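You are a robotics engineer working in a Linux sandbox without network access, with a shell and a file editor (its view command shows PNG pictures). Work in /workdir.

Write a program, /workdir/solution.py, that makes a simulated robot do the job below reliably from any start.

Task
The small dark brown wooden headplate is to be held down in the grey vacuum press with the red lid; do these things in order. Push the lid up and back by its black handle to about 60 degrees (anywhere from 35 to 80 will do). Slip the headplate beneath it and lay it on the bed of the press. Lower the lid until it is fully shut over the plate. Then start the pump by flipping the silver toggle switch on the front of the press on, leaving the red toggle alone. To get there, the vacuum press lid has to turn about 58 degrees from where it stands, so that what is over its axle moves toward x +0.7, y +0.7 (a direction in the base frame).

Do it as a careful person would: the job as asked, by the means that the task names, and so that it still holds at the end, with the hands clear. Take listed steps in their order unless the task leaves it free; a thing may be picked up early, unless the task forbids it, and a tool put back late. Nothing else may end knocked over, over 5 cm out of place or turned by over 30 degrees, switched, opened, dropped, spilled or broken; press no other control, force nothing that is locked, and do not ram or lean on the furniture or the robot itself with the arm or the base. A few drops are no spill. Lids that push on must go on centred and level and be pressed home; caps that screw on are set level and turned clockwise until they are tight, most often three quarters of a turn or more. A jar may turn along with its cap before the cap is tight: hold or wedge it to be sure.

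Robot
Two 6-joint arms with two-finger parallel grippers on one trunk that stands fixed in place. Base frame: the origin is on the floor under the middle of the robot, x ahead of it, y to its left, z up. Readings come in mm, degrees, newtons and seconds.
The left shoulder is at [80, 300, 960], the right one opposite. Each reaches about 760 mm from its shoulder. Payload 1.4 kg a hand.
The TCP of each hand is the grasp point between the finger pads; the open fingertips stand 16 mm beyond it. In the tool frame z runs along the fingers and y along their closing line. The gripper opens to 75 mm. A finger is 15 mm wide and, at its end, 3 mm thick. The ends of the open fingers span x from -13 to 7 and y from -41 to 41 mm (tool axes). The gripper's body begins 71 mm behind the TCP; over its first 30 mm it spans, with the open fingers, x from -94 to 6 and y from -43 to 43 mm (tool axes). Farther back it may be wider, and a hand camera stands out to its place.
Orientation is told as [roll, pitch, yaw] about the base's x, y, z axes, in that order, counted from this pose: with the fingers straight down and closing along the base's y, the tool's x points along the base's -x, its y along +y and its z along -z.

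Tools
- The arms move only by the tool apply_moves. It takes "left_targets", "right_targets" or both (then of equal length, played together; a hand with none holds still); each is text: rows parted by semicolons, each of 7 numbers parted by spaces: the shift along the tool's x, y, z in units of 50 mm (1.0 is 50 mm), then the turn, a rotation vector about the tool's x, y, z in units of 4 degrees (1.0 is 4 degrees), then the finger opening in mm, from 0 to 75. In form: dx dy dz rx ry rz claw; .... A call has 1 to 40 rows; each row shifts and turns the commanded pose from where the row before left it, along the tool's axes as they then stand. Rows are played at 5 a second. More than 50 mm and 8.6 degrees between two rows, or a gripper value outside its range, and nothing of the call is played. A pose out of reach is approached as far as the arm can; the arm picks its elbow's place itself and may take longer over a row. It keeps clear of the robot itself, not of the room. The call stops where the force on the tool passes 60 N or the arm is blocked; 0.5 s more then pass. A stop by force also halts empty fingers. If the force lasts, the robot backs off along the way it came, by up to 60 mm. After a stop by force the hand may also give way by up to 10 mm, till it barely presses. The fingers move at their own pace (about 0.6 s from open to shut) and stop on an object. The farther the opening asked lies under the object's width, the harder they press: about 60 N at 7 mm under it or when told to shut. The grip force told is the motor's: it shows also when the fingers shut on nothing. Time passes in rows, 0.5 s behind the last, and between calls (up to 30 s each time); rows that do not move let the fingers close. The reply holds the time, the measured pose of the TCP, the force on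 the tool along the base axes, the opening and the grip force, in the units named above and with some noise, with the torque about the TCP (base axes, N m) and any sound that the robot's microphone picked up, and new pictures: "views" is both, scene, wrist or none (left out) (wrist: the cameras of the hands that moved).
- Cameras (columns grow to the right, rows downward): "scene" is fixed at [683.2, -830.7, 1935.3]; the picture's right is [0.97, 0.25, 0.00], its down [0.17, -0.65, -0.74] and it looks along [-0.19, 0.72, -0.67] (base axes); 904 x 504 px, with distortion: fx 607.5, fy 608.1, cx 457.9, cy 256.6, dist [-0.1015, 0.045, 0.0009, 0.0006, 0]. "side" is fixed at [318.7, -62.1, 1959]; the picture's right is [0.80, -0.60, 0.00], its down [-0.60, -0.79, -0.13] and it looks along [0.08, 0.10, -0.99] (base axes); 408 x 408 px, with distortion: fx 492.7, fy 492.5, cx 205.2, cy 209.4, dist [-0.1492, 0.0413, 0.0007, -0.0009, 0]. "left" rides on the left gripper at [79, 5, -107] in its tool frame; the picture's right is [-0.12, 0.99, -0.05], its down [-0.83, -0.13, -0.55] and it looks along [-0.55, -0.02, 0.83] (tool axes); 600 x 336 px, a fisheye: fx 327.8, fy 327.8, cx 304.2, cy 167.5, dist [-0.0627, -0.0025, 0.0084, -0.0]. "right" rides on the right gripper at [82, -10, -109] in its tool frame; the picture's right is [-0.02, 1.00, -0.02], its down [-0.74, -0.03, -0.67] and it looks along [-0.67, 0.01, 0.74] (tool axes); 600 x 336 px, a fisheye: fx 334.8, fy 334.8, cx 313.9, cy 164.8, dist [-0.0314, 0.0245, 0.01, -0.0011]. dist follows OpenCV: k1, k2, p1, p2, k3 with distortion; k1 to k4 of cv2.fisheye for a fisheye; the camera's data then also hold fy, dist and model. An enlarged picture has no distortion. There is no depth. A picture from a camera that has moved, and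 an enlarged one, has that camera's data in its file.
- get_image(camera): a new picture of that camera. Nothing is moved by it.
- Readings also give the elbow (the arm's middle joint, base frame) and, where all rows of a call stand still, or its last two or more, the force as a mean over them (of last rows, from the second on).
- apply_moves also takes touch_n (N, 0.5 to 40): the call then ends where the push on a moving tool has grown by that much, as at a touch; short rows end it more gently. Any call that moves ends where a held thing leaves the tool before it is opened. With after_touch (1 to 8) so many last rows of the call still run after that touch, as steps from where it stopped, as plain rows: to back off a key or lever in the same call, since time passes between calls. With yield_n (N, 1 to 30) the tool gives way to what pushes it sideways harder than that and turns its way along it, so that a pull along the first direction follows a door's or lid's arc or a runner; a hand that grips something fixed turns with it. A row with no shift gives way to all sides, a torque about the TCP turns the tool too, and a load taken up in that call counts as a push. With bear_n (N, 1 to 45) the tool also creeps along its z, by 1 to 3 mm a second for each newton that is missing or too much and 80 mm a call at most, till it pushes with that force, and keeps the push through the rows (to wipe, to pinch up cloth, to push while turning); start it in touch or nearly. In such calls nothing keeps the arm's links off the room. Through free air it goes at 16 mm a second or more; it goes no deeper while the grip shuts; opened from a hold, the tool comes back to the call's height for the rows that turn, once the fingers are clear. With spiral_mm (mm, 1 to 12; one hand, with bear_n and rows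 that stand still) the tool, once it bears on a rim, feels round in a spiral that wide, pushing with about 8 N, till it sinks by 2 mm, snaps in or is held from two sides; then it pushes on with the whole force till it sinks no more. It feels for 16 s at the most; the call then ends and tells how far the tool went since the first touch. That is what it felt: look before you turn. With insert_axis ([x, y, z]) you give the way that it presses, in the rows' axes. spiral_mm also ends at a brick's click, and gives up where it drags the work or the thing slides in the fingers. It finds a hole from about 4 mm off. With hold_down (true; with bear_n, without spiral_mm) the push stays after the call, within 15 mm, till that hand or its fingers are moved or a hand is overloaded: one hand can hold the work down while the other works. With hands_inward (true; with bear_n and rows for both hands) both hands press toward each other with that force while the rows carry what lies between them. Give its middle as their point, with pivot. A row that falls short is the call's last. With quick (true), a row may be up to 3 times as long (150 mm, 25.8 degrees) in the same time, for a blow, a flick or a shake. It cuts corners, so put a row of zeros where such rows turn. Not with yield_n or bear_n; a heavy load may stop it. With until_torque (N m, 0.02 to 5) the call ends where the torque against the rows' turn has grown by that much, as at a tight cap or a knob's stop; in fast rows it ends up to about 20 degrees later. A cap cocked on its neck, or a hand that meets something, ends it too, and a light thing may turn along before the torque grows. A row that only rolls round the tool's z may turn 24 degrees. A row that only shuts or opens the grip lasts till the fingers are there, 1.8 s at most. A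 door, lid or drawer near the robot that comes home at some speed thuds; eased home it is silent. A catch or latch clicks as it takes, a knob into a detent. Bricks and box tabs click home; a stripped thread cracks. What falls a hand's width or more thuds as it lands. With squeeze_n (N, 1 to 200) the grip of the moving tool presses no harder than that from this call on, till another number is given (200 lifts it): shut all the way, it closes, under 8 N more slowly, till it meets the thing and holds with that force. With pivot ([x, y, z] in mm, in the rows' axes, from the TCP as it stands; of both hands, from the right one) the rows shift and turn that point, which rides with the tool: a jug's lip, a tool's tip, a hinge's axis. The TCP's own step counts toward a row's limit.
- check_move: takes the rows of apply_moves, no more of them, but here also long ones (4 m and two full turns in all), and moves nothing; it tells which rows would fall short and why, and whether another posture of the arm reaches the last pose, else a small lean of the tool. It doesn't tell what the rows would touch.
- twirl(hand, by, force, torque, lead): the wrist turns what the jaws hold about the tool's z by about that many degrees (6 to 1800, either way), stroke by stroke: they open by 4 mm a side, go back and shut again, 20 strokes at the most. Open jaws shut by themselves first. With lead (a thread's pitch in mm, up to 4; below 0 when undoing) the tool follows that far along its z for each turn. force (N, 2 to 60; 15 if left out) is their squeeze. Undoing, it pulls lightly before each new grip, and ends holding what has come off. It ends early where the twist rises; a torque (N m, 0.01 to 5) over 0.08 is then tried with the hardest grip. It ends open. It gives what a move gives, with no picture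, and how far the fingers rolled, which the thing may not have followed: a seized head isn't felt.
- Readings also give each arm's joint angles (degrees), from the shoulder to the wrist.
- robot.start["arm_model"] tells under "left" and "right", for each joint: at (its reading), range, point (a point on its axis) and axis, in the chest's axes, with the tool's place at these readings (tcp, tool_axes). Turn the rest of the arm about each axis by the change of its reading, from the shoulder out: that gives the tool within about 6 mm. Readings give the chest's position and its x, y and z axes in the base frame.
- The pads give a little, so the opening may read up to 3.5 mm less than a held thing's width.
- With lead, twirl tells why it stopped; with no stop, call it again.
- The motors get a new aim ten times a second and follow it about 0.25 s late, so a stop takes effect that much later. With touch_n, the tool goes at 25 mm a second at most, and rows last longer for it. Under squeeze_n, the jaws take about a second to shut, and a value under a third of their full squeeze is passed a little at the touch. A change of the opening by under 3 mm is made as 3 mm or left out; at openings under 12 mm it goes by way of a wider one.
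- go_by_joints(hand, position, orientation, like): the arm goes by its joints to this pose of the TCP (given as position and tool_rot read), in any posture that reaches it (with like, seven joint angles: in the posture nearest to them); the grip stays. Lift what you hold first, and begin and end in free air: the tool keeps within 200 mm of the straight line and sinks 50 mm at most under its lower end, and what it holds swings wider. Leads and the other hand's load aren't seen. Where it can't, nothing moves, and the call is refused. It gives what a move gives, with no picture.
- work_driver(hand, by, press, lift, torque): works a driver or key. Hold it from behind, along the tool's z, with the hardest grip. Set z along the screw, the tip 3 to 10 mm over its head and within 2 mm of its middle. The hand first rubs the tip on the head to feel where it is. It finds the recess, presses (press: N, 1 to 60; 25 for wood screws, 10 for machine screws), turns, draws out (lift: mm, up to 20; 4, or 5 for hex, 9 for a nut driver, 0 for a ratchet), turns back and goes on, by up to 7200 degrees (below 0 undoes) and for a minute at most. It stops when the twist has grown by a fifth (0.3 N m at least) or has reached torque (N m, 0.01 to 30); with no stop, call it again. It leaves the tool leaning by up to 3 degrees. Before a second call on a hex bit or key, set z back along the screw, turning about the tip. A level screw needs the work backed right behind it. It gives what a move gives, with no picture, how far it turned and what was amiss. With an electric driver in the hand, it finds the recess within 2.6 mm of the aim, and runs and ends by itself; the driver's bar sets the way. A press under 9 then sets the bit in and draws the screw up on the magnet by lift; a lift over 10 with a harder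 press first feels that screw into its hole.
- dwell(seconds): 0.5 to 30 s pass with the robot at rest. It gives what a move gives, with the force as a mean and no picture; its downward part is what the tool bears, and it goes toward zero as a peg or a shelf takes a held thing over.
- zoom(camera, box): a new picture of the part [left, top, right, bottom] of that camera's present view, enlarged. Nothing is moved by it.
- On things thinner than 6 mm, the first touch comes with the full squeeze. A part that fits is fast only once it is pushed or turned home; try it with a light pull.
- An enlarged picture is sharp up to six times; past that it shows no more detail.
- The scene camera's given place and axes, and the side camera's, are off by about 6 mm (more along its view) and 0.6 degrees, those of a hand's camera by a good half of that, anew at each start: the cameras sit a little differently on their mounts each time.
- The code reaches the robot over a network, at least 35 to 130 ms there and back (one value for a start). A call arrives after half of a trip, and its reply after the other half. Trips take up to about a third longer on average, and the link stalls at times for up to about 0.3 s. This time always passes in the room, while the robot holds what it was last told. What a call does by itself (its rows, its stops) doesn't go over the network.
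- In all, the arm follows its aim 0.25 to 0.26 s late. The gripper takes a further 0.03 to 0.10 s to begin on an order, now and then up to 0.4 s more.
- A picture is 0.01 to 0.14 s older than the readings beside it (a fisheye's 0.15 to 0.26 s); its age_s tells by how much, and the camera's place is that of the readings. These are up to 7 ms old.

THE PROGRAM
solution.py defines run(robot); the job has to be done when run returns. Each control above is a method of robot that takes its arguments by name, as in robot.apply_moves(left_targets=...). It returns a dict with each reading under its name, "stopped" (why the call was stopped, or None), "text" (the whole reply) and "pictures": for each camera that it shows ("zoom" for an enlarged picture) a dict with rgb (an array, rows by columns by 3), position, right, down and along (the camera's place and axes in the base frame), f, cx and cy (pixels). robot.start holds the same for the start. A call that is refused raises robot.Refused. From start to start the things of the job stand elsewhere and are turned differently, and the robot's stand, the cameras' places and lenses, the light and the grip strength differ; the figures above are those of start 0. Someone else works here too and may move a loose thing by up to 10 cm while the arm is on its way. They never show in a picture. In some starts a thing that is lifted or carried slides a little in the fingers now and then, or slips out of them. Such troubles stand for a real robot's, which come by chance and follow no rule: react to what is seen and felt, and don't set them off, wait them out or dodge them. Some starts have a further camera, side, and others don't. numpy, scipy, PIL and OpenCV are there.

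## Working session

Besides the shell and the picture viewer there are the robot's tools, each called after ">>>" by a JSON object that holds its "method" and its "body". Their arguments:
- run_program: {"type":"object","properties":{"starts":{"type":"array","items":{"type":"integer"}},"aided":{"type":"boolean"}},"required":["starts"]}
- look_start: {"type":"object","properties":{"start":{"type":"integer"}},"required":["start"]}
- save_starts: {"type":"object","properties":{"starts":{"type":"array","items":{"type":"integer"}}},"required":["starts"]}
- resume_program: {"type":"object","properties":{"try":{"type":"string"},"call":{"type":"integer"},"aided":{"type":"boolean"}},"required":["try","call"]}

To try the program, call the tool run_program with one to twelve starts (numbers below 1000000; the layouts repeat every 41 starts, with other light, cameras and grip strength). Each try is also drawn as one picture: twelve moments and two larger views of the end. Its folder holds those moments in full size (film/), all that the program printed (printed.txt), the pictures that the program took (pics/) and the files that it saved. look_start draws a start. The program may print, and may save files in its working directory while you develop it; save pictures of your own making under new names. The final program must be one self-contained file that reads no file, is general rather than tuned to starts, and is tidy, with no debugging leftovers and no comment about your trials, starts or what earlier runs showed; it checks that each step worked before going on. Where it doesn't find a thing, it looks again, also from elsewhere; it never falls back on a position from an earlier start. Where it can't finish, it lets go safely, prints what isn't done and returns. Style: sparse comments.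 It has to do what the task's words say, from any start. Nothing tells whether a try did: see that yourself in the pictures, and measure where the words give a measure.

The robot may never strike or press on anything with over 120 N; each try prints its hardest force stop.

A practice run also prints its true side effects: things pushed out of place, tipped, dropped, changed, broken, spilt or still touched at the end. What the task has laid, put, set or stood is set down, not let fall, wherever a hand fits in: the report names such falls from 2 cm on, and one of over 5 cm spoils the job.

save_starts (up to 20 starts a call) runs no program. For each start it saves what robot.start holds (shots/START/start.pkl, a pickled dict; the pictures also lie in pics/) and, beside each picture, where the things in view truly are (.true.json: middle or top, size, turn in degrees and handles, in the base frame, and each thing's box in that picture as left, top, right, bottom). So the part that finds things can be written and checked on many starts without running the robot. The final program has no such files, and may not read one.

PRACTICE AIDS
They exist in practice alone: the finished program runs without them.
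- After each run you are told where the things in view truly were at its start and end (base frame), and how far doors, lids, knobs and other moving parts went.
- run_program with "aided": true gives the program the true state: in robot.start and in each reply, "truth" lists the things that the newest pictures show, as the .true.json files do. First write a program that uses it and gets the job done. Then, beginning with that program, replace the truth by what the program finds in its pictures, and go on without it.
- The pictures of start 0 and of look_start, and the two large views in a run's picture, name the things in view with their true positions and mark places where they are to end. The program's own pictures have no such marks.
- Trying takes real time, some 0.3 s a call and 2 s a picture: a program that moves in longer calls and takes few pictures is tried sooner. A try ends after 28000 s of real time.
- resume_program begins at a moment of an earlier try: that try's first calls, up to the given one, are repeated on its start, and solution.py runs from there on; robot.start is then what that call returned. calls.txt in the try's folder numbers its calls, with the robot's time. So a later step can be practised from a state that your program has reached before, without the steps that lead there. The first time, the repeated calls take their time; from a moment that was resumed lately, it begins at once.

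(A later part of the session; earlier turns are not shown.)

```bash
cd /workdir && ls && wc -l src/* && ls runs/009_start12 | head -50 && wc runs/009_start12/dbg.txt
```

```text
build.py
dev.py
mk
mont.py
off.py
pics
runs
shots
solution.py
src
start0
t1.py
t10.py
t11.py
t12.py
t13.py
t14.py
t15.py
t16.py
t17.py
t18.py
t2.py
t3.py
t4.py
t5.py
t6.py
t7.py
t8.py
t9.py
tab.py
v
  138 src/a_geom.py
   63 src/b_kin.py
  197 src/c_model.py
  246 src/d_fit.py
  121 src/e_see.py
  162 src/f_arm.py
  204 src/g_cell.py
  228 src/h_plan.py
  266 src/i_job.py
   58 src/x0.py
   37 src/x1.py
   19 src/x2.py
   19 src/x3.py
   27 src/x4.py
   73 src/z_dbg.py
 1858 total
calls.txt
dbg.txt
f001.jpg
f002.jpg
f003.jpg
f004.jpg
f005.jpg
f006.jpg
f007.jpg
f008.jpg
f009.jpg
f010.jpg
f011.jpg
f012.jpg
f013.jpg
f014.jpg
f015.jpg
f016.jpg
f017.jpg
f018.jpg
f019.jpg
f020.jpg
f021.jpg
f022.jpg
f023.jpg
f024.jpg
f025.jpg
f026.jpg
f027.jpg
f028.jpg
f029.jpg
f030.jpg
f031.jpg
f032.jpg
f033.jpg
f034.jpg
f035.jpg
f036.jpg
f037.jpg
f038.jpg
f039.jpg
f040.jpg
f041.jpg
f042.jpg
f043.jpg
f044.jpg
f045.jpg
f046.jpg
f047.jpg
f048.jpg
  468  8611 43756 runs/009_start12/dbg.txt
```

```bash
cd /workdir && cat src/a_geom* src/b_kin* src/c_model*
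```

```text
import collections
import itertools

import cv2
import numpy as np
from scipy.optimize import least_squares
from scipy.spatial.transform import Rotation

EX, EY, EZ = np.eye(3)


def unit(v):
    v = np.asarray(v, float)
    return v / np.maximum(np.linalg.norm(v, axis=-1, keepdims=True), 1e-12)


def turn(axis, degrees):
    """Rotation matrices about x, y or z (0, 1, 2), for one angle or an array."""
    a = np.radians(np.asarray(degrees, float))
    i, j = (axis + 1) % 3, (axis + 2) % 3
    m = np.zeros(a.shape + (3, 3))
    m[..., axis, axis] = 1
    m[..., i, i] = m[..., j, j] = np.cos(a)
    m[..., j, i] = np.sin(a)
    m[..., i, j] = -np.sin(a)
    return m


def frame(rot=np.eye(3), at=(0, 0, 0)):
    rot, at = np.asarray(rot, float), np.asarray(at, float)
    t = np.zeros(np.broadcast_shapes(rot.shape[:-2], at.shape[:-1]) + (4, 4))
    t[..., :3, :3], t[..., :3, 3], t[..., 3, 3] = rot, at, 1
    return t


def shift(x, y, z):
    return frame(at=(x, y, z))


def inv(t):
    rot = np.swapaxes(t[..., :3, :3], -1, -2)
    return frame(rot, -(rot @ t[..., :3, 3:])[..., 0])


def carry(t, points):
    points = np.asarray(points, float)
    if points.ndim == 1:
        return t[..., :3, :3] @ points + t[..., :3, 3]
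    return points @ np.swapaxes(t[..., :3, :3], -1, -2) + t[..., None, :3, 3]


def from_step(step):
    """Frame from a shift (mm) and a rotation vector (degrees)."""
    return frame(cv2.Rodrigues(np.radians(np.asarray(step[3:], float)))[0], step[:3])


def to_step(t):
    return np.r_[t[:3, 3], Rotation.from_matrix(t[:3, :3]).as_rotvec(degrees=True)]


def between(a, b, share):
    return a @ from_step(to_step(inv(a) @ b) * share)


def heading(t):
    return np.degrees(np.arctan2(t[1, 0], t[0, 0]))


def tones(rgb):
    """Log brightness, redness and yellowness: steps in them don't depend on the light."""
    r, g, b = np.moveaxis(np.asarray(rgb, np.float32) + 15, -1, 0)
    return np.stack([0.6 * np.log(r + g), 1.5 * np.log(r / g), 1.2 * np.log(g / b)], -1)


def sample(image, pixels):
    at = np.asarray(pixels, np.float32)
    return cv2.remap(image, at[..., 0], at[..., 1], cv2.INTER_LINEAR, borderMode=cv2.BORDER_REPLICATE)


class View:
    """A picture with its lens and the pose of its camera."""

    def __init__(self, picture):
        self.rgb = np.ascontiguousarray(picture["rgb"], np.uint8)
        self.size = np.array(self.rgb.shape[1::-1])
        axes = np.column_stack([picture[k] for k in ("right", "down", "along")])
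        self.pose = frame(Rotation.from_matrix(axes).as_matrix(), picture["position"])
        self.focal = np.array([picture["f"], picture.get("fy") or picture["f"]], float)
        self.centre = np.array([picture["cx"], picture["cy"]], float)
        self.fisheye = picture.get("model") == "fisheye"
        dist = picture.get("dist")
        self.dist = np.r_[[] if dist is None else dist, np.zeros(5)][:5]
        self.smooth = cv2.GaussianBlur(self.rgb.astype(np.float32), (0, 0), 0.6)
        self.hidden = np.zeros(self.rgb.shape[:2], np.uint8)
        self.gradients = {}

    def pixels(self, points):
        """Pixels of points given in the camera's frame."""
        x, y, z = np.moveaxis(np.asarray(points, float), -1, 0)
        k = self.dist
        if self.fisheye:
            r = np.maximum(np.hypot(x, y), 1e-9)
            a = np.minimum(np.arctan2(r, z), 1.5)
            s = a * (1 + k[0] * a**2 + k[1] * a**4 + k[2] * a**6 + k[3] * a**8) / r
            u, v = x * s, y * s
        else:
            z = np.maximum(z, 0.6 * np.hypot(x, y) + 1e-6)
            x, y = x / z, y / z
            r2 = x * x + y * y
            s = 1 + k[0] * r2 + k[1] * r2**2 + k[4] * r2**3
            u = x * s + 2 * k[2] * x * y + k[3] * (r2 + 2 * x * x)
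            v = y * s + k[2] * (r2 + 2 * y * y) + 2 * k[3] * x * y
        return np.stack([u, v], -1) * self.focal + self.centre

    def rays(self, pixels):
        """Unit rays, in the camera's frame, through pixels."""
        flat = ((np.asarray(pixels, float) - self.centre) / self.focal).reshape(-1, 1, 2)
        if self.fisheye:
            flat = cv2.fisheye.undistortPoints(flat, np.eye(3), self.dist[:4])
        else:
            flat = cv2.undistortPoints(flat, np.eye(3), self.dist)
        return unit(np.c_[flat[:, 0], np.ones(len(flat))])

    def holds(self, pixels, border=0):
        return np.all((pixels >= border) & (pixels <= self.size - 1 - border), -1)

    def gradient(self, blur):
        if blur not in self.gradients:
            tone = cv2.GaussianBlur(tones(self.smooth), (0, 0), blur) * (2.5 * blur)
            self.gradients[blur] = np.concatenate(np.gradient(tone, axis=(1, 0)), -1)
        return self.gradients[blur]

    def hide(self, centres, radii):
        """Masks the hull of spheres given in the camera's frame."""
        around = unit(list(itertools.product((-1, 0, 1), repeat=3)))
        points = (centres[:, None] + radii[:, None, None] * around).reshape(-1, 3)
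        if (points[:, 2] > 0).all():
            cv2.fillConvexPoly(self.hidden, cv2.convexHull(self.pixels(points).astype(np.int32)), 255)
from a_geom import *  # build


class Chain:
    """Kinematics of one arm. Joints: swing, three pitches, wrist lean, wrist roll."""

    def __init__(self, model, chest):
        points = np.array(model["point"], float)[[0, 1, 3, 4, 5, 6]] + chest
        axes = np.array(model["axis"], float)[[0, 1, 3, 4, 5, 6]]
        tool = frame(np.array(model["tool_axes"]).T, np.array(model["tcp"]) + chest)
        self.sign = np.array([axes[0, 2], 1, 1, 1, axes[0, 2], axes[0, 2]]).round()
        q = self.from_reading(model["at"])
        ends = [self.from_reading(end) for end in np.array(model["range"]).T]
        self.low, self.high = np.minimum(*ends), np.maximum(*ends)
        self.base = np.r_[points[0, :2], points[1, 2]]
        wrist = points[4] + axes[4] * (axes[4] @ (points[5] - points[4]))
        self.out = np.linalg.norm(points[1] - self.base)
        self.upper, self.fore = np.linalg.norm(np.diff(points[1:4], axis=0), axis=1)
        self.neck = np.linalg.norm(wrist - points[3])
        fore = turn(2, -q[0]) @ (points[3] - points[2])
        self.crook = np.degrees(np.arctan2(fore[0], fore[2])) - q[1] - q[2]
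        self.hand = -carry(inv(tool), wrist)

    def from_reading(self, angles):
        return (np.array(angles, float)[[0, 1, 3, 4, 5, 6]] - [0, 0, 0, 0, 90, 0]) * self.sign

    def links(self, q):
        """Frames of upper arm, forearm, wrist housing, wrist and tool."""
        q = np.asarray(q, float)
        swing = turn(2, q[..., 0])
        pitch = np.cumsum(q[..., 1:4], -1)
        upper = swing @ turn(1, pitch[..., 0])
        fore = swing @ turn(1, pitch[..., 1] + self.crook)
        neck = swing @ turn(1, pitch[..., 2])
        tool = neck @ turn(0, q[..., 4]) @ turn(2, q[..., 5])
        shoulder = self.base + self.out * swing[..., 0]
        elbow = shoulder + self.upper * upper[..., 2]
        knuckle = elbow + self.fore * fore[..., 2]
        wrist = knuckle + self.neck * neck[..., 2]
        return (frame(upper, shoulder), frame(fore, elbow), frame(neck, knuckle),
                frame(tool, wrist + tool @ self.hand))

    def tool(self, q):
        return self.links(q)[-1]

    def solve(self, tool):
        """Joint angles for tool poses, and the degrees left to the nearest joint limit."""
        rot = tool[..., :3, :3]
        wrist = tool[..., :3, 3] - rot @ self.hand - self.base
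        swing = np.degrees(np.arctan2(wrist[..., 1], wrist[..., 0]))
        m = turn(2, -swing) @ rot
        lean = np.arcsin(np.clip(-m[..., 1, 2], -1, 1))
        pitch = (np.arctan2(m[..., 0, 2], m[..., 2, 2]) + 0.7) % (2 * np.pi) - 0.7
        roll = np.arctan2(m[..., 1, 0], m[..., 1, 1])
        r = np.hypot(wrist[..., 0], wrist[..., 1]) - self.out - self.neck * np.sin(pitch)
        z = wrist[..., 2] - self.neck * np.cos(pitch)
        cos = (r * r + z * z - self.upper**2 - self.fore**2) / (2 * self.upper * self.fore)
        bend = np.arccos(np.clip(cos, -1, 1))
        lift = np.arctan2(r, z) - np.arctan2(self.fore * np.sin(bend), self.upper + self.fore * np.cos(bend))
        q = np.degrees(np.stack([np.radians(swing), lift, bend, pitch - lift - bend, lean, roll], -1))
        q += np.array([0, 0, -1, 1, 0, 0]) * self.crook
        spare = np.minimum(q - self.low, self.high - q).min(-1)
        return q, np.minimum(spare, (1 - cos) * 100)
from b_kin import *  # build

# Press frame: origin in the middle of the bed, x toward the hinge, y to the left, z up.
BENCH_Z = -114.0
LID_HALF = np.array([120.0, 165.0])
BED_HALF = np.array([90.0, 130.0])
RIM_TOP, LID_TOP = 28.8, 33.8
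HINGE = np.array([124.0, 0.0, 28.0])
BAR = np.array([-100.0, 0.0, 68.0])
POST = 35.0
PUMP = np.array([-132.0, 130.0, -62.0])
VENT = np.array([-132.0, 50.0, -62.0])
GAUGE = np.array([-141.0, -50.0, -65.0])
LEVER_ENDS = np.array([[0, 0, 0], [-28.5, 0, 0]])
THROW = 25.0
PLATE_HALF = np.array([65.0, 30.0, 7.0])
WIDE = 75.0

# Keep-out boxes (low corner, high corner) in the frames of press, lid and robot.
BENCH_BOX = ((-190, -2000, -260), (700, 350, BENCH_Z))
LITTER_BOX = ((-190, -400, BENCH_Z), (200, 350, BENCH_Z + 16))
FLANGE_BOX = ((-131, -199, BENCH_Z), (131, 199, BENCH_Z + 5))
BODY_BOX = ((-132, -179, BENCH_Z), (130, 179, 0))
PUMP_BOX = ((-162, 125, -80), (-130, 135, -44))
BOARD_BOX = ((200, -2000, BENCH_Z), (236, 335, 86))
OUTLET_BOX = ((165, -150, -10), (200, -62, 86))
ROOM_BOXES = [
    BENCH_BOX,
    FLANGE_BOX,
    BODY_BOX,
    ((-162, 45, -80), (-130, 55, -44)),
    ((-143, -85, -100), (-130, -15, -30)),
    BOARD_BOX,
    OUTLET_BOX,
    ((200, 283, 86), (236, 318, 1500)),
    ((270, -2000, BENCH_Z), (700, 100, 450)),
    ((-130, -2000, BENCH_Z), (200, -385, 50)),
]
RIM_BOXES = [((-120, -165, -3.7), (-106, 165, RIM_TOP)), ((106, -165, -3.7), (120, 165, RIM_TOP)),
             ((-120, -165, -3.7), (120, -151, RIM_TOP)), ((-120, 151, -3.7), (120, 165, RIM_TOP))]
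LID_BOX = ((-120, -165, RIM_TOP), (120, 165, LID_TOP))
DIAPHRAGM_BOX = ((-104, -148, 22), (104, 148, RIM_TOP))
HANDLE_BOX = ((-105, -43, LID_TOP), (-95, 43, 73))
TRUNK_BOXES = [
    ((-75, -430, 0), (165, 430, 852)),
    ((-85, -35, 850), (-15, 35, 1700)),
    ((-130, -100, 1480), (90, 100, 1750)),
]

# The arm as spheres (x, y, z, radius) in the frames of its links.
UPPER_BALLS = [(0, 0, z, 38) for z in (0, 50, 100, 150, 200)] + [(0, 0, 264, 55)]
FORE_BALLS = [(-50, 0, 25, 48)] + [(-58 + 58 * s, 0, 14 + 238 * s, 35) for s in (0.25, 0.4, 0.55, 0.7, 0.85)]
NECK_BALLS = [(0, 0, 0, 45), (-40, 0, 38, 30), (-50, 0, 74, 33), (-74, 0, 74, 34)]
HAND_BALLS = ([(x, y, -72, 17) for x in (-80, -44, -8) for y in (-29, 0, 29)] + [(-85, 0, -98, 18)]
              + [(-44, 0, z, 32) for z in (-100, -125, -150, -178)] + [(x, 0, -120, 10) for x in (5, 30, 55)])
FINGER_BALLS = [(-2.5, 2, 13.5, 2.5), (4.5, 2, 13.5, 2.5), (-13, 3.5, 2, 3.5), (3, 4, 2, 4), (-24, 5, -10, 5),
                (1, 6, -10, 6), (-36, 8, -24, 8), (-1, 8, -24, 8), (-50, 14, -38, 12), (-27, 13, -38, 13),
                (-5, 13, -38, 12), (-68, 20, -47, 11), (-87, 20, -50, 11), (-2, 20, -52, 11), (-35, 20, -52, 11)]
PLATE_BALLS = [(x, y, 0, 8) for x in range(-60, 61, 20) for y in (-25, 0, 25) if y or abs(x) == 60]


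def lid_frame(angle):
    return frame(at=HINGE) @ frame(turn(1, angle)) @ frame(at=-HINGE)


def lever_frame(angle, pivot=PUMP):
    return frame(turn(1, angle), pivot)


def hand_balls(lens, gap, load=None, slack=0.0):
    """Spheres of the hand. Fingers and load are shrunk by slack: they may come that much closer to things."""
    finger = np.array(FINGER_BALLS) + [0, gap / 2, 0, -slack]
    parts = [HAND_BALLS, [np.r_[carry(lens, -12 * EZ), 21]], finger, finger * [1, -1, 1, 1]]
    if load is not None:
        plate = np.array(PLATE_BALLS, float)
        parts.append(np.c_[carry(load, plate[:, :3]), plate[:, 3] - slack])
    return np.vstack(parts)


def finger_distance(points, gap):
    """Distance of points, in the tool frame, from the wedge that the fingers sweep as they close."""
    x, y, z = np.moveaxis(points, -1, 0)
    thick = np.interp(z, (-50, -12, 14), (23, 7.3, 2.7))
    return np.max([x - 7, z - 16, 0.72 * (z - 16) - 0.69 * (x + 5.5), np.abs(y) - gap / 2 - thick], 0)


def arm_balls(chain, q, hand):
    parts = [np.array(b, float) for b in (UPPER_BALLS, FORE_BALLS, NECK_BALLS, hand)]
    centres = np.concatenate([carry(t, b[:, :3]) for t, b in zip(chain.links(q), parts)], -2)
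    return centres, np.vstack(parts)[:, 3]


def box_distance(points, box):
    low, high = np.array(box, float)
    x, y, z = (np.abs(points[..., i] - (low[i] + high[i]) / 2) - (high[i] - low[i]) / 2 for i in range(3))
    outside = np.sqrt(np.maximum(x, 0)**2 + np.maximum(y, 0)**2 + np.maximum(z, 0)**2)
    return outside + np.minimum(np.maximum(np.maximum(x, y), z), 0)


def ball_gaps(a, a_radii, b, b_radii):
    square = (a * a).sum(-1)[..., :, None] + (b * b).sum(-1)[..., None, :] - 2 * a @ np.swapaxes(b, -1, -2)
    return (np.sqrt(np.maximum(square, 0)) - a_radii[:, None] - b_radii).min((-1, -2))


class Space:
    """Clearance of one arm from the room, the robot and the other arm."""

    def __init__(self, chain, hand, boxes, other=None):
        self.chain, self.hand, self.boxes, self.other = chain, hand, boxes, other

    def clearance(self, q):
        centres, radii = arm_balls(self.chain, q, self.hand)
        links = len(UPPER_BALLS) + len(FORE_BALLS) - 2
        tip = len(radii) - len(self.hand)
        least = ball_gaps(centres[..., :links, :], radii[:links], centres[..., tip:, :], radii[tip:]) + 15
        centres, radii = centres[..., 2:, :], radii[2:]
        for pose, boxes in self.boxes + [(np.eye(4), TRUNK_BOXES)]:
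            local = carry(inv(pose), centres)
            for box in boxes:
                least = np.minimum(least, (box_distance(local, box) - radii).min(-1))
        if self.other is not None:
            least = np.minimum(least, ball_gaps(centres, radii, *self.other) - 15)
        return least

    def usable(self, q):
        """Whether the joints are off their limits and the singular postures."""
        q = np.asarray(q)
        spare = np.minimum(q - self.chain.low, self.chain.high - q).min(-1)
        wrist = carry(self.chain.tool(q), -self.chain.hand) - self.chain.base
        ahead = (wrist * turn(2, q[..., 0])[..., 0]).sum(-1)
        bent = q[..., 2] + self.chain.crook > 8
        return (spare > 0.5) & (q[..., 1] > -42) & bent & (np.abs(q[..., 4]) < 80) & (ahead > 100)

    def trace(self, corners, step=18.0):
        """Joint-space polyline, sampled so that no part moves much more than step mm."""
        path = [np.array(corners[:1])]
        for a, b in zip(corners, corners[1:]):
            path.append(np.linspace(a, b, int(self.length([a, b]) / step) + 2)[1:])
        return np.vstack(path)

    @staticmethod
    def length(corners):
        return np.linalg.norm(np.diff(corners, axis=0) * [9, 8, 7, 4.5, 3.5, 2.5], axis=1).sum()

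    def route(self, start, goal, margin=30.0, allowed=None):
        """Short clear path in joint space, or None. The margin tapers to that of the two ends."""
        ends = np.array([start, goal])
        end_clear = self.clearance(ends)
        rng = np.random.default_rng(0)

        def need(q):
            away = np.linalg.norm((q[:, None] - ends) * [9, 8, 7, 4.5, 3.5, 2.5], axis=-1)
            return np.minimum(margin, (end_clear - 2 + 0.12 * away).min(1))

        def fine(q):
            good = self.usable(q) & (self.clearance(q) >= need(q))
            return good if allowed is None else good & allowed(self.chain.tool(q))

        def free(a, b):
            q = self.trace([a, b])[1:-1]
            return not len(q) or (fine(q[::4]).all() and fine(q).all())

        if free(start, goal):
            return self.trace([start, goal])
        trees = [[(ends[0], None)], [(ends[1], None)]]
        for attempt in range(700):
            own, far = trees[attempt % 2], trees[1 - attempt % 2]
            share = rng.random()
            q = own[0][0] + share**2 * (far[0][0] - own[0][0]) + rng.normal(size=6) * rng.choice([6, 15, 35])
            if not fine(q[None])[0]:
                continue
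            near = min(own, key=lambda node: self.length([node[0], q]))
            if not free(near[0], q):
                continue
            own.append((q, near))
            meet = min(far, key=lambda node: self.length([node[0], q]))
            if free(q, meet[0]):
                halves = []
                for node in (own[-1], meet):
                    halves.append([])
                    while node:
                        halves[-1].append(node[0])
                        node = node[1]
                corners = halves[attempt % 2][::-1] + halves[1 - attempt % 2]
                return self.trace(self.shorten(corners, free, rng))
        return None

    @staticmethod
    def shorten(corners, free, rng):
        for _ in range(30):
            if len(corners) < 3:
                break
            i, j = np.sort(rng.choice(len(corners) - 1, 2, replace=False))
            a, b = (corners[k] + rng.random() * (corners[k + 1] - corners[k]) for k in (i, j))
            if free(a, b):
                corners = corners[:i + 1] + [a, b] + corners[j + 1:]
        return corners
```

```bash
cd /workdir && cat src/d_fit* src/e_see*
```

```text
from c_model import *  # build

RED, MAROON, BLACK, PANEL, GREY = (180, 90, 68), (130, 45, 33), (32, 28, 25), (46, 42, 39), (85, 81, 76)
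WOOD, WHITE, WALNUT, STEEL = (145, 100, 53), (200, 175, 140), (76, 51, 37), (130, 112, 92)


class Box:
    def __init__(self, part, box, paint):
        self.part, self.paint = part, paint
        self.low, self.high = np.array(box, float)

    def hit(self, eye, rays):
        rays = np.where(np.abs(rays) < 1e-9, 1e-9, rays)
        a, b = (self.low - eye) / rays, (self.high - eye) / rays
        near, far = np.minimum(a, b).max(1), np.maximum(a, b).min(1)
        return np.where((near < far) & (near > 0), near, np.inf)

    def edges(self, eye):
        for k in range(3):
            i, j = (k + 1) % 3, (k + 2) % 3
            for a, b in itertools.product((self.low, self.high), repeat=2):
                start = self.low.copy()
                start[i], start[j] = a[i], b[j]
                end = start.copy()
                end[k] = self.high[k]
                facing = (eye - start) * (2 * start - self.low - self.high) > 0
                if facing[i] or facing[j]:
                    yield start, end


class Rod:
    def __init__(self, part, ends, radius, paint):
        self.part, self.paint, self.radius = part, paint, radius
        self.start, self.end = np.array(ends, float)
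        self.axis, self.length = unit(self.end - self.start), np.linalg.norm(self.end - self.start)

    def hit(self, eye, rays):
        up, rise = (eye - self.start) @ self.axis, rays @ self.axis + 1e-12
        off, flat = eye - self.start - up * self.axis, rays - rise[:, None] * self.axis
        a, b = (flat * flat).sum(1) + 1e-12, flat @ off
        root = np.sqrt(np.maximum(b * b - a * (off @ off - self.radius**2), 0))
        caps = np.array([-up / rise, (self.length - up) / rise])
        near, far = np.maximum((-b - root) / a, caps.min(0)), np.minimum((root - b) / a, caps.max(0))
        return np.where((near < far) & (near > 0), near, np.inf)

    def edges(self, eye):
        side = self.radius * unit(np.cross(self.axis, eye - self.start))
        yield self.start + side, self.end + side
        yield self.start - side, self.end - side
        a = np.linspace(0, 2 * np.pi, int(self.radius) + 8)[:, None]
        for centre in (self.start, self.end):
            ring = centre + np.cos(a) * side + np.sin(a) * np.cross(self.axis, side)
            yield from zip(ring, ring[1:])


class Fan:
    """Triangles that share their first corner."""

    def __init__(self, part, corners, paint):
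        self.part, self.paint, self.corners = part, paint, np.array(corners, float)

    def hit(self, eye, rays):
        near = np.full(len(rays), np.inf)
        for a, b in self.edges(eye):
            mix = rays @ np.linalg.inv(np.array([self.corners[0], a, b]) - eye)
            inside = (mix > 0).all(1)
            near[inside] = np.minimum(near[inside], 1 / mix[inside].sum(1))
        return near

    def edges(self, eye):
        return zip(self.corners[1:], self.corners[2:])


BACKDROP = [
    Box("press", BENCH_BOX, WOOD),
    Box("press", BOARD_BOX, WOOD),
    Box("press", OUTLET_BOX, None),
    Box("press", ((-110, -155, -4), (110, 155, 0)), BLACK),
    Rod("press", (GAUGE + 10 * EX, GAUGE), 35, PANEL),
]
PRESS_SOLIDS = [
    Box("press", ((-130.3, -198.5, BENCH_Z), (130.3, 198.5, BENCH_Z + 1.5)), GREY),
    Box("press", ((-130.5, -178, BENCH_Z + 1.5), (130, 178, -3.7)), GREY),
    Box("press", ((-131, -174.6, BENCH_Z + 1.6), (-125, 174.6, -11)), PANEL),
    Rod("press", (GAUGE, GAUGE - 0.2 * EX), 32.8, WHITE),
    Rod("press", carry(lever_frame(-THROW, VENT), LEVER_ENDS), 3.9, MAROON),
] + [Box("press", box, BLACK) for box in RIM_BOXES]
LID_SOLIDS = [Box("lid", LID_BOX, RED), Box("lid", DIAPHRAGM_BOX, RED),
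              Rod("lid", (BAR - 42.5 * EY, BAR + 42.5 * EY), 4.7, BLACK)]
LID_SOLIDS += [Rod("lid", ((BAR[0], y, LID_TOP), BAR + y * EY), 3.6, BLACK) for y in (-POST, POST)]
FIXTURES = PRESS_SOLIDS + LID_SOLIDS + BACKDROP
LEVER_SOLID = Rod("lever", LEVER_ENDS, 3.6, STEEL)
PLATE_SOLID = Box("plate", (-PLATE_HALF, PLATE_HALF), WALNUT)
FINGER_OUTLINE = np.array([(7, 0, -63), (7, 23.2, -63), (7, 23.1, -50.3), (7, 7.3, -12), (7, 2.7, 14.2),
                           (7, 0.4, 16), (-5.5, 0, 16), (-42, 2.5, -19), (-75, 4.8, -50)])


def finger_solids(gap):
    return [Fan("hand", (FINGER_OUTLINE + gap / 2 * EY) * [1, side, 1], PANEL) for side in (1, -1)]


def cast(solids, poses, rays):
    """Distance to, and index of, the first solid along each ray from the camera."""
    local = {part: (inv(t)[:3, 3], rays @ t[:3, :3]) for part, t in poses.items()}
    hits = np.array([s.hit(*local[s.part]) for s in solids])
    return hits.min(0), np.where(np.isfinite(hits.min(0)), hits.argmin(0), -1)


class Outline:
    """The visible edge points of a set of solids, each with the colour step expected across it."""

    def __init__(self, view, traced, others, poses, spacing=6.0, border=4):
        solids = traced + others
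        points, tangents, owners = [np.zeros((0, 3))], [np.zeros((0, 3))], []
        for n, solid in enumerate(traced):
            pose = poses[solid.part]
            run = 0.0
            for start, end in solid.edges(inv(pose)[:3, 3]):
                dense = np.linspace(start, end, int(np.linalg.norm(end - start) / 1.5) + 2)
                steps = np.linalg.norm(np.diff(view.pixels(carry(pose, dense)), axis=0), axis=1)
                marks = np.r_[run, run + np.cumsum(steps)]
                run = marks[-1]
                chosen = ((dense[1:] + dense[:-1]) / 2)[np.diff(marks // spacing) > 0]
                points.append(chosen)
                tangents.append(np.tile(unit(end - start), (len(chosen), 1)))
                owners += [n] * len(chosen)
        self.points, self.owner = np.vstack(points), np.array(owners, int)
        self.part = np.array([s.part for s in solids])[self.owner]
        seen = self.placed(poses)
        pixels = view.pixels(seen)
        along = unit(view.pixels(self.placed(poses, self.points + np.vstack(tangents))) - pixels)
        self.normal = along[:, ::-1] * [1, -1]
        keep = view.holds(pixels, border) & (seen[:, 2] > 15)
        self.step = np.zeros((len(keep), 3))
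        if keep.any():
            keep[keep] = sample(view.hidden, pixels[keep][None])[0] == 0
        if keep.any():
            at, normal, depth = pixels[keep], self.normal[keep], np.linalg.norm(seen[keep], axis=1)
            paints = tones([s.paint or [np.nan] * 3 for s in solids] + [WOOD])
            (far_a, a), (far_b, b) = (cast(solids, poses, view.rays(at + d * normal)) for d in (1.5, -1.5))
            self.step[keep] = step = np.nan_to_num(paints[a] - paints[b])
            clear = cast(solids, poses, unit(seen[keep]))[0] > depth - 2.5
            own = (a == self.owner[keep]) | (b == self.owner[keep])
            keep[keep] = clear & own & (np.linalg.norm(step, axis=1) > 0.2)
        for name in ("points", "owner", "part", "normal", "step"):
            setattr(self, name, getattr(self, name)[keep])
        self.size = np.linalg.norm(self.step, axis=1)
        self.weight = np.minimum(self.size / 0.7, 1)

    def placed(self, poses, points=None):
        points = self.points if points is None else points
        out = np.zeros_like(points)
        for part, pose in poses.items():
            out[self.part == part] = carry(pose, points[self.part == part])
        return out

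    def match(self, steps):
        """How well colour steps (..., point, 3) agree with the expected ones, 0 to 1."""
        along = (steps * self.step).sum(-1) / self.size
        likeness = np.maximum(along, 0) / np.sqrt((steps * steps).sum(-1) + 1e-6)
        return np.tanh(2.2 * along / self.size) * likeness**2


class Fit:
    """Lays the edges of the traced solids over a picture. place(p) gives each part's pose in the
    camera's frame, for numbers p that are expected to be 0 with a deviation of 1."""

    def __init__(self, view, traced, others, place, count):
        self.view, self.traced, self.others, self.place = view, traced, others, place
        self.p, self.spread, self.outline = np.zeros(count), np.eye(count), None
        self.score, self.share, self.found = -np.inf, 0.0, np.zeros(0, bool)
        for p in [self.p] + self.guesses():
            self.refine(p)

    def slopes(self, outline, p):
        seen = outline.placed(self.place(p))
        return seen, np.array([(outline.placed(self.place(p + 0.01 * e)) - seen) / 0.01 for e in np.eye(len(p))])

    def guesses(self):
        """Annealed random search, from blurred edges to sharp ones."""
        view, rng = self.view, np.random.default_rng(1)
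        outline = Outline(view, self.traced, self.others, self.place(self.p), 11.0, -25)
        if len(outline.points) < 8:
            return []
        seen, slopes = self.slopes(outline, self.p)
        moves = ((view.pixels(seen + 0.01 * slopes) - view.pixels(seen)) * outline.normal).sum(-1) / 0.01
        stiffness = moves @ moves.T / moves.shape[1]
        cloud = self.p + 1.3 * rng.normal(size=(1500, len(self.p)))
        for blur in (10, 7, 5, 3.5, 2.5):
            pixels = view.pixels(seen + np.tensordot(cloud - self.p, slopes, 1))
            slope = sample(view.gradient(blur), pixels)
            steps = slope[..., :3] * outline.normal[:, :1] + slope[..., 3:] * outline.normal[:, 1:]
            shown = view.holds(pixels, 2) & (sample(view.hidden, pixels) == 0)
            score = np.where(shown, outline.match(steps), 0.25) @ outline.weight / outline.weight.sum()
            best = cloud[np.argsort(0.003 * (cloud * cloud).sum(1) - score)[:60]]
            jitter = np.linalg.cholesky(np.linalg.inv(4 * np.eye(len(self.p)) + stiffness * (2.2 / blur)**2))
            cloud = np.vstack([best, np.repeat(best, 10, 0) + rng.normal(size=(600, len(self.p))) @ jitter.T])
        picks = []
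        for p in best:
            if all((p - other) @ stiffness @ (p - other) > 16 for other in picks):
                picks.append(p)
        return picks[:3]

    def refine(self, p):
        view = self.view
        for round_, reach in enumerate((10, 7, 5, 3, 3)):
            if round_ in (0, 3):
                outline = Outline(view, self.traced, self.others, self.place(p))
                if len(outline.points) < 8:
                    return
            seen, slopes = self.slopes(outline, p)
            pixels = view.pixels(seen)
            offset, strength = self.nearest_edges(outline, pixels, reach)
            moves = (((view.pixels(seen + 0.01 * slopes) - pixels) * outline.normal).sum(-1) / 0.01).T
            change = np.zeros(len(p))
            for scale in (reach / 2, reach / 3, reach / 4):
                weight = outline.weight * strength / (1 + ((offset - moves @ change) / scale)**2)**2 / 4
                spread = np.linalg.inv(moves.T * weight @ moves + np.eye(len(p)))
                change = spread @ (moves.T @ (weight * offset) - p)
            p = p + change
        found = (np.abs(offset - moves @ change) < 1.6) & (strength > 0.3)
        score = outline.weight @ (found - 0.4) - 0.5 * p @ p
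        if score > self.score:
            self.p, self.score, self.spread, self.outline, self.found = p, score, spread, outline, found
            self.share = outline.weight @ found / outline.weight.sum()

    def nearest_edges(self, outline, pixels, reach):
        offsets = np.arange(-reach - 2, reach + 2.1, 0.5)
        at = pixels + offsets[:, None, None] * outline.normal
        across = outline.normal[:, ::-1] * [1.2, -1.2]
        rgb = sum(sample(self.view.smooth, at + k * across) for k in (-1, 0, 1)) / 3
        tone = tones(rgb)
        match = outline.match(tone[8:] - tone[:-8])
        offsets = offsets[4:-4]
        sharp = np.linalg.norm(rgb[6:-2] - rgb[2:-6], axis=-1)
        pick = (match * np.sqrt(sharp) * np.exp(-0.5 * (offsets[:, None] / reach)**2)).argmax(0)
        near = np.abs(offsets[:, None] - offsets[pick]) <= 1.5
        weight = np.maximum(sharp * near - 0.6 * (sharp * near).max(0), 0) + 1e-9
        return offsets @ weight / weight.sum(0), match[pick, np.arange(len(pick))]

    def support(self, solids):
        """How many edge points of these solids were found, and their share of the visible ones."""
        if self.outline is None:
            return 0, 0.0
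        own = np.isin(self.outline.owner, [self.traced.index(s) for s in solids])
        return self.found[own].sum(), self.found[own].sum() / max(own.sum(), 1)
from d_fit import *  # build

HANDS = ("left", "right")
CAMERA_DOUBT = (7, 7, 14, 0.6, 0.6, 0.6)
PRESS_DOUBT = (20, 20, 20, 0.01, 0.01, 4)
ARM_DOUBTS = {"joints": (0.5, 0.5, 0.5, 3.5, 2.5, 3), "stand": (3, 3, 3, 0.5, 0.8, 0.1),
              "lens": (2.5, 2.5, 4.5, 0.3, 0.3, 0.3)}
ARM_DRIFTS = {"joints": (0.12, 0.12, 0.12, 0.3, 0.3, 0.3), "stand": (0.8, 0.8, 0.8, 0, 0, 0)}


class Survey:
    """Kalman estimate of how far the press, the cameras and the joints are from where they are read."""

    def __init__(self):
        doubts = {"press": PRESS_DOUBT, "scene": CAMERA_DOUBT, "side": CAMERA_DOUBT}
        doubts.update({(hand, kind): d for hand in HANDS for kind, d in ARM_DOUBTS.items()})
        self.slot = {name: slice(6 * n, 6 * n + 6) for n, name in enumerate(doubts)}
        self.cov = np.diag(np.concatenate(list(doubts.values()))**2)
        self.state = np.zeros(len(self.cov))
        self.guess = np.eye(4)

    def error(self, name, state=None):
        return (self.state if state is None else state)[self.slot[name]]

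    def press(self, state=None):
        return self.guess @ from_step(self.error("press", state))

    def loosen(self, hand, amount):
        for kind, drift in ARM_DRIFTS.items():
            slot = self.slot[hand, kind]
            self.cov[slot, slot] += amount * np.diag(np.square(drift))

    def modes(self, pose):
        """The six changes of state, one deviation each, that move pose(state)."""
        back = inv(pose(self.state))
        slope = np.array([to_step(pose(self.state + 0.01 * e) @ back) for e in np.eye(len(self.state))]).T / 0.01
        return self.cov @ slope.T @ np.linalg.inv(np.linalg.cholesky(slope @ self.cov @ slope.T)).T

    def learn(self, modes, fit):
        self.state = self.state + modes @ fit.p[:6]
        self.cov = self.cov - modes @ (np.eye(6) - fit.spread[:6, :6]) @ modes.T


def flatten(view, plane, low, high, cell):
    """The picture seen square-on over part of a plane: tones, their camera points and which are in view."""
    x, y = np.meshgrid(np.arange(low[0], high[0], cell), np.arange(low[1], high[1], cell))
    points = carry(plane, np.stack([x, y, 0 * x], -1))
    pixels = view.pixels(points)
    shown = view.holds(pixels) & (sample(view.hidden, pixels) == 0)
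    shown &= unit(points)[..., 2] > (0.2 if view.fisheye else 0.55)
    return tones(sample(view.smooth, pixels)), points, shown


def rectangles(value, shown, half, low, cell, count):
    """Poses and strengths of the rectangles in which value stands out most from all around them."""
    border = 3.5 * cell
    reach = int((np.hypot(*half) + 1.5 * border) / cell)
    grid = np.stack(np.meshgrid(*[np.arange(-reach, reach + 1) * cell] * 2), -1)
    layers = (np.stack([np.ones_like(value), value, value**2], -1) * shown[..., None]).astype(np.float32)

    def patch(mask):
        sums = cv2.filter2D(layers, -1, (mask / mask.sum()).astype(np.float32), borderType=cv2.BORDER_CONSTANT)
        share = np.maximum(sums[..., 0], 1e-3)
        return share, sums[..., 1] / share, sums[..., 2] / share

    yaws, scores = np.arange(0, 180, 7.5), []
    for yaw in yaws:
        local = grid @ turn(2, yaw)[:2, :2]
        out = np.abs(local) - half
        share, mean, square = patch(out.max(-1) < -cell / 2)
        level = np.sqrt(np.maximum(square - mean**2, 0)) + 0.04
        score = 0
        for k, sign in itertools.product((0, 1), (-1, 1)):
            strip = (out[..., k] > cell / 2) & (out[..., k] < border) & (out[..., 1 - k] < 0)
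            seen, around, _ = patch(strip & (sign * local[..., k] > 0))
            score = score + np.sqrt(seen) * np.arcsinh((mean - around) / level) / 4
        scores.append(np.where(share > 0.3, score * np.sqrt(share), 0))
    best, turned, found = np.max(scores, 0), np.argmax(scores, 0), []
    for _ in range(count):
        row, column = np.unravel_index(best.argmax(), best.shape)
        at = (low[0] + column * cell, low[1] + row * cell, 0)
        if best[row, column] > 0.35:
            found.append(frame(turn(2, yaws[turned[row, column]]), at))
        cv2.circle(best, (int(column), int(row)), int(np.mean(half) / cell), 0, -1)
    return found


def search_press(view, height):
    """Pose of the press, from a red rectangle of the lid's size near the given height, and its score."""
    plane, low, cell = shift(0, 0, height + LID_TOP), (-500, -1400), 10.0
    tone, _, shown = flatten(view, inv(view.pose) @ plane, low, (1200, 1400), cell)
    best = (0.0, None)
    for spot in rectangles(tone @ [0, 1, -0.6], shown, LID_HALF, low, cell, 3):
        for yaw in (0, 180):
            guess = shift(0, 0, height) @ spot @ frame(turn(2, yaw))
            if inv(guess)[0, 3] > 0:
                continue

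            def place(p, seen=inv(view.pose) @ guess):
                pose = seen @ from_step(p[:6] * [14, 14, 18, 0.6, 0.6, 4])
                return {"press": pose, "lid": pose @ lid_frame(2 * p[6])}

            fit = Fit(view, PRESS_SOLIDS + LID_SOLIDS, BACKDROP, place, 7)
            if fit.share > 0.5 and fit.score > best[0]:
                pose = view.pose @ place(fit.p)["press"]
                best = (fit.score, frame(turn(2, heading(pose)), pose[:3, 3]))
    return best


def plate_spots(view, poses, inside):
    """Likely poses of the plate, in the press frame, on the bench or (inside) on the bed."""
    floor, low, high = (0, (-104, -149), (104, 149)) if inside else (BENCH_Z, (-188, -380), (198, 348))
    plane, cell = shift(0, 0, floor + 2 * PLATE_HALF[2]), 4.0
    tone, points, shown = flatten(view, poses["press"] @ plane, low, high, cell)
    points = points.reshape(-1, 3)
    depth, behind = cast(FIXTURES, poses, unit(points))
    ground = [n for n, solid in enumerate(FIXTURES) if solid.paint == (BLACK if inside else WOOD)]
    shown &= ((depth > np.linalg.norm(points, axis=1)) & np.isin(behind, ground)).reshape(shown.shape)
    contrast = unit(tones(WALNUT) - tones(PANEL if inside else WOOD))
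    spots = rectangles(tone @ contrast, shown, PLATE_HALF[:2], low, cell, 3)
    return [shift(0, 0, floor + PLATE_HALF[2]) @ spot for spot in spots]
```

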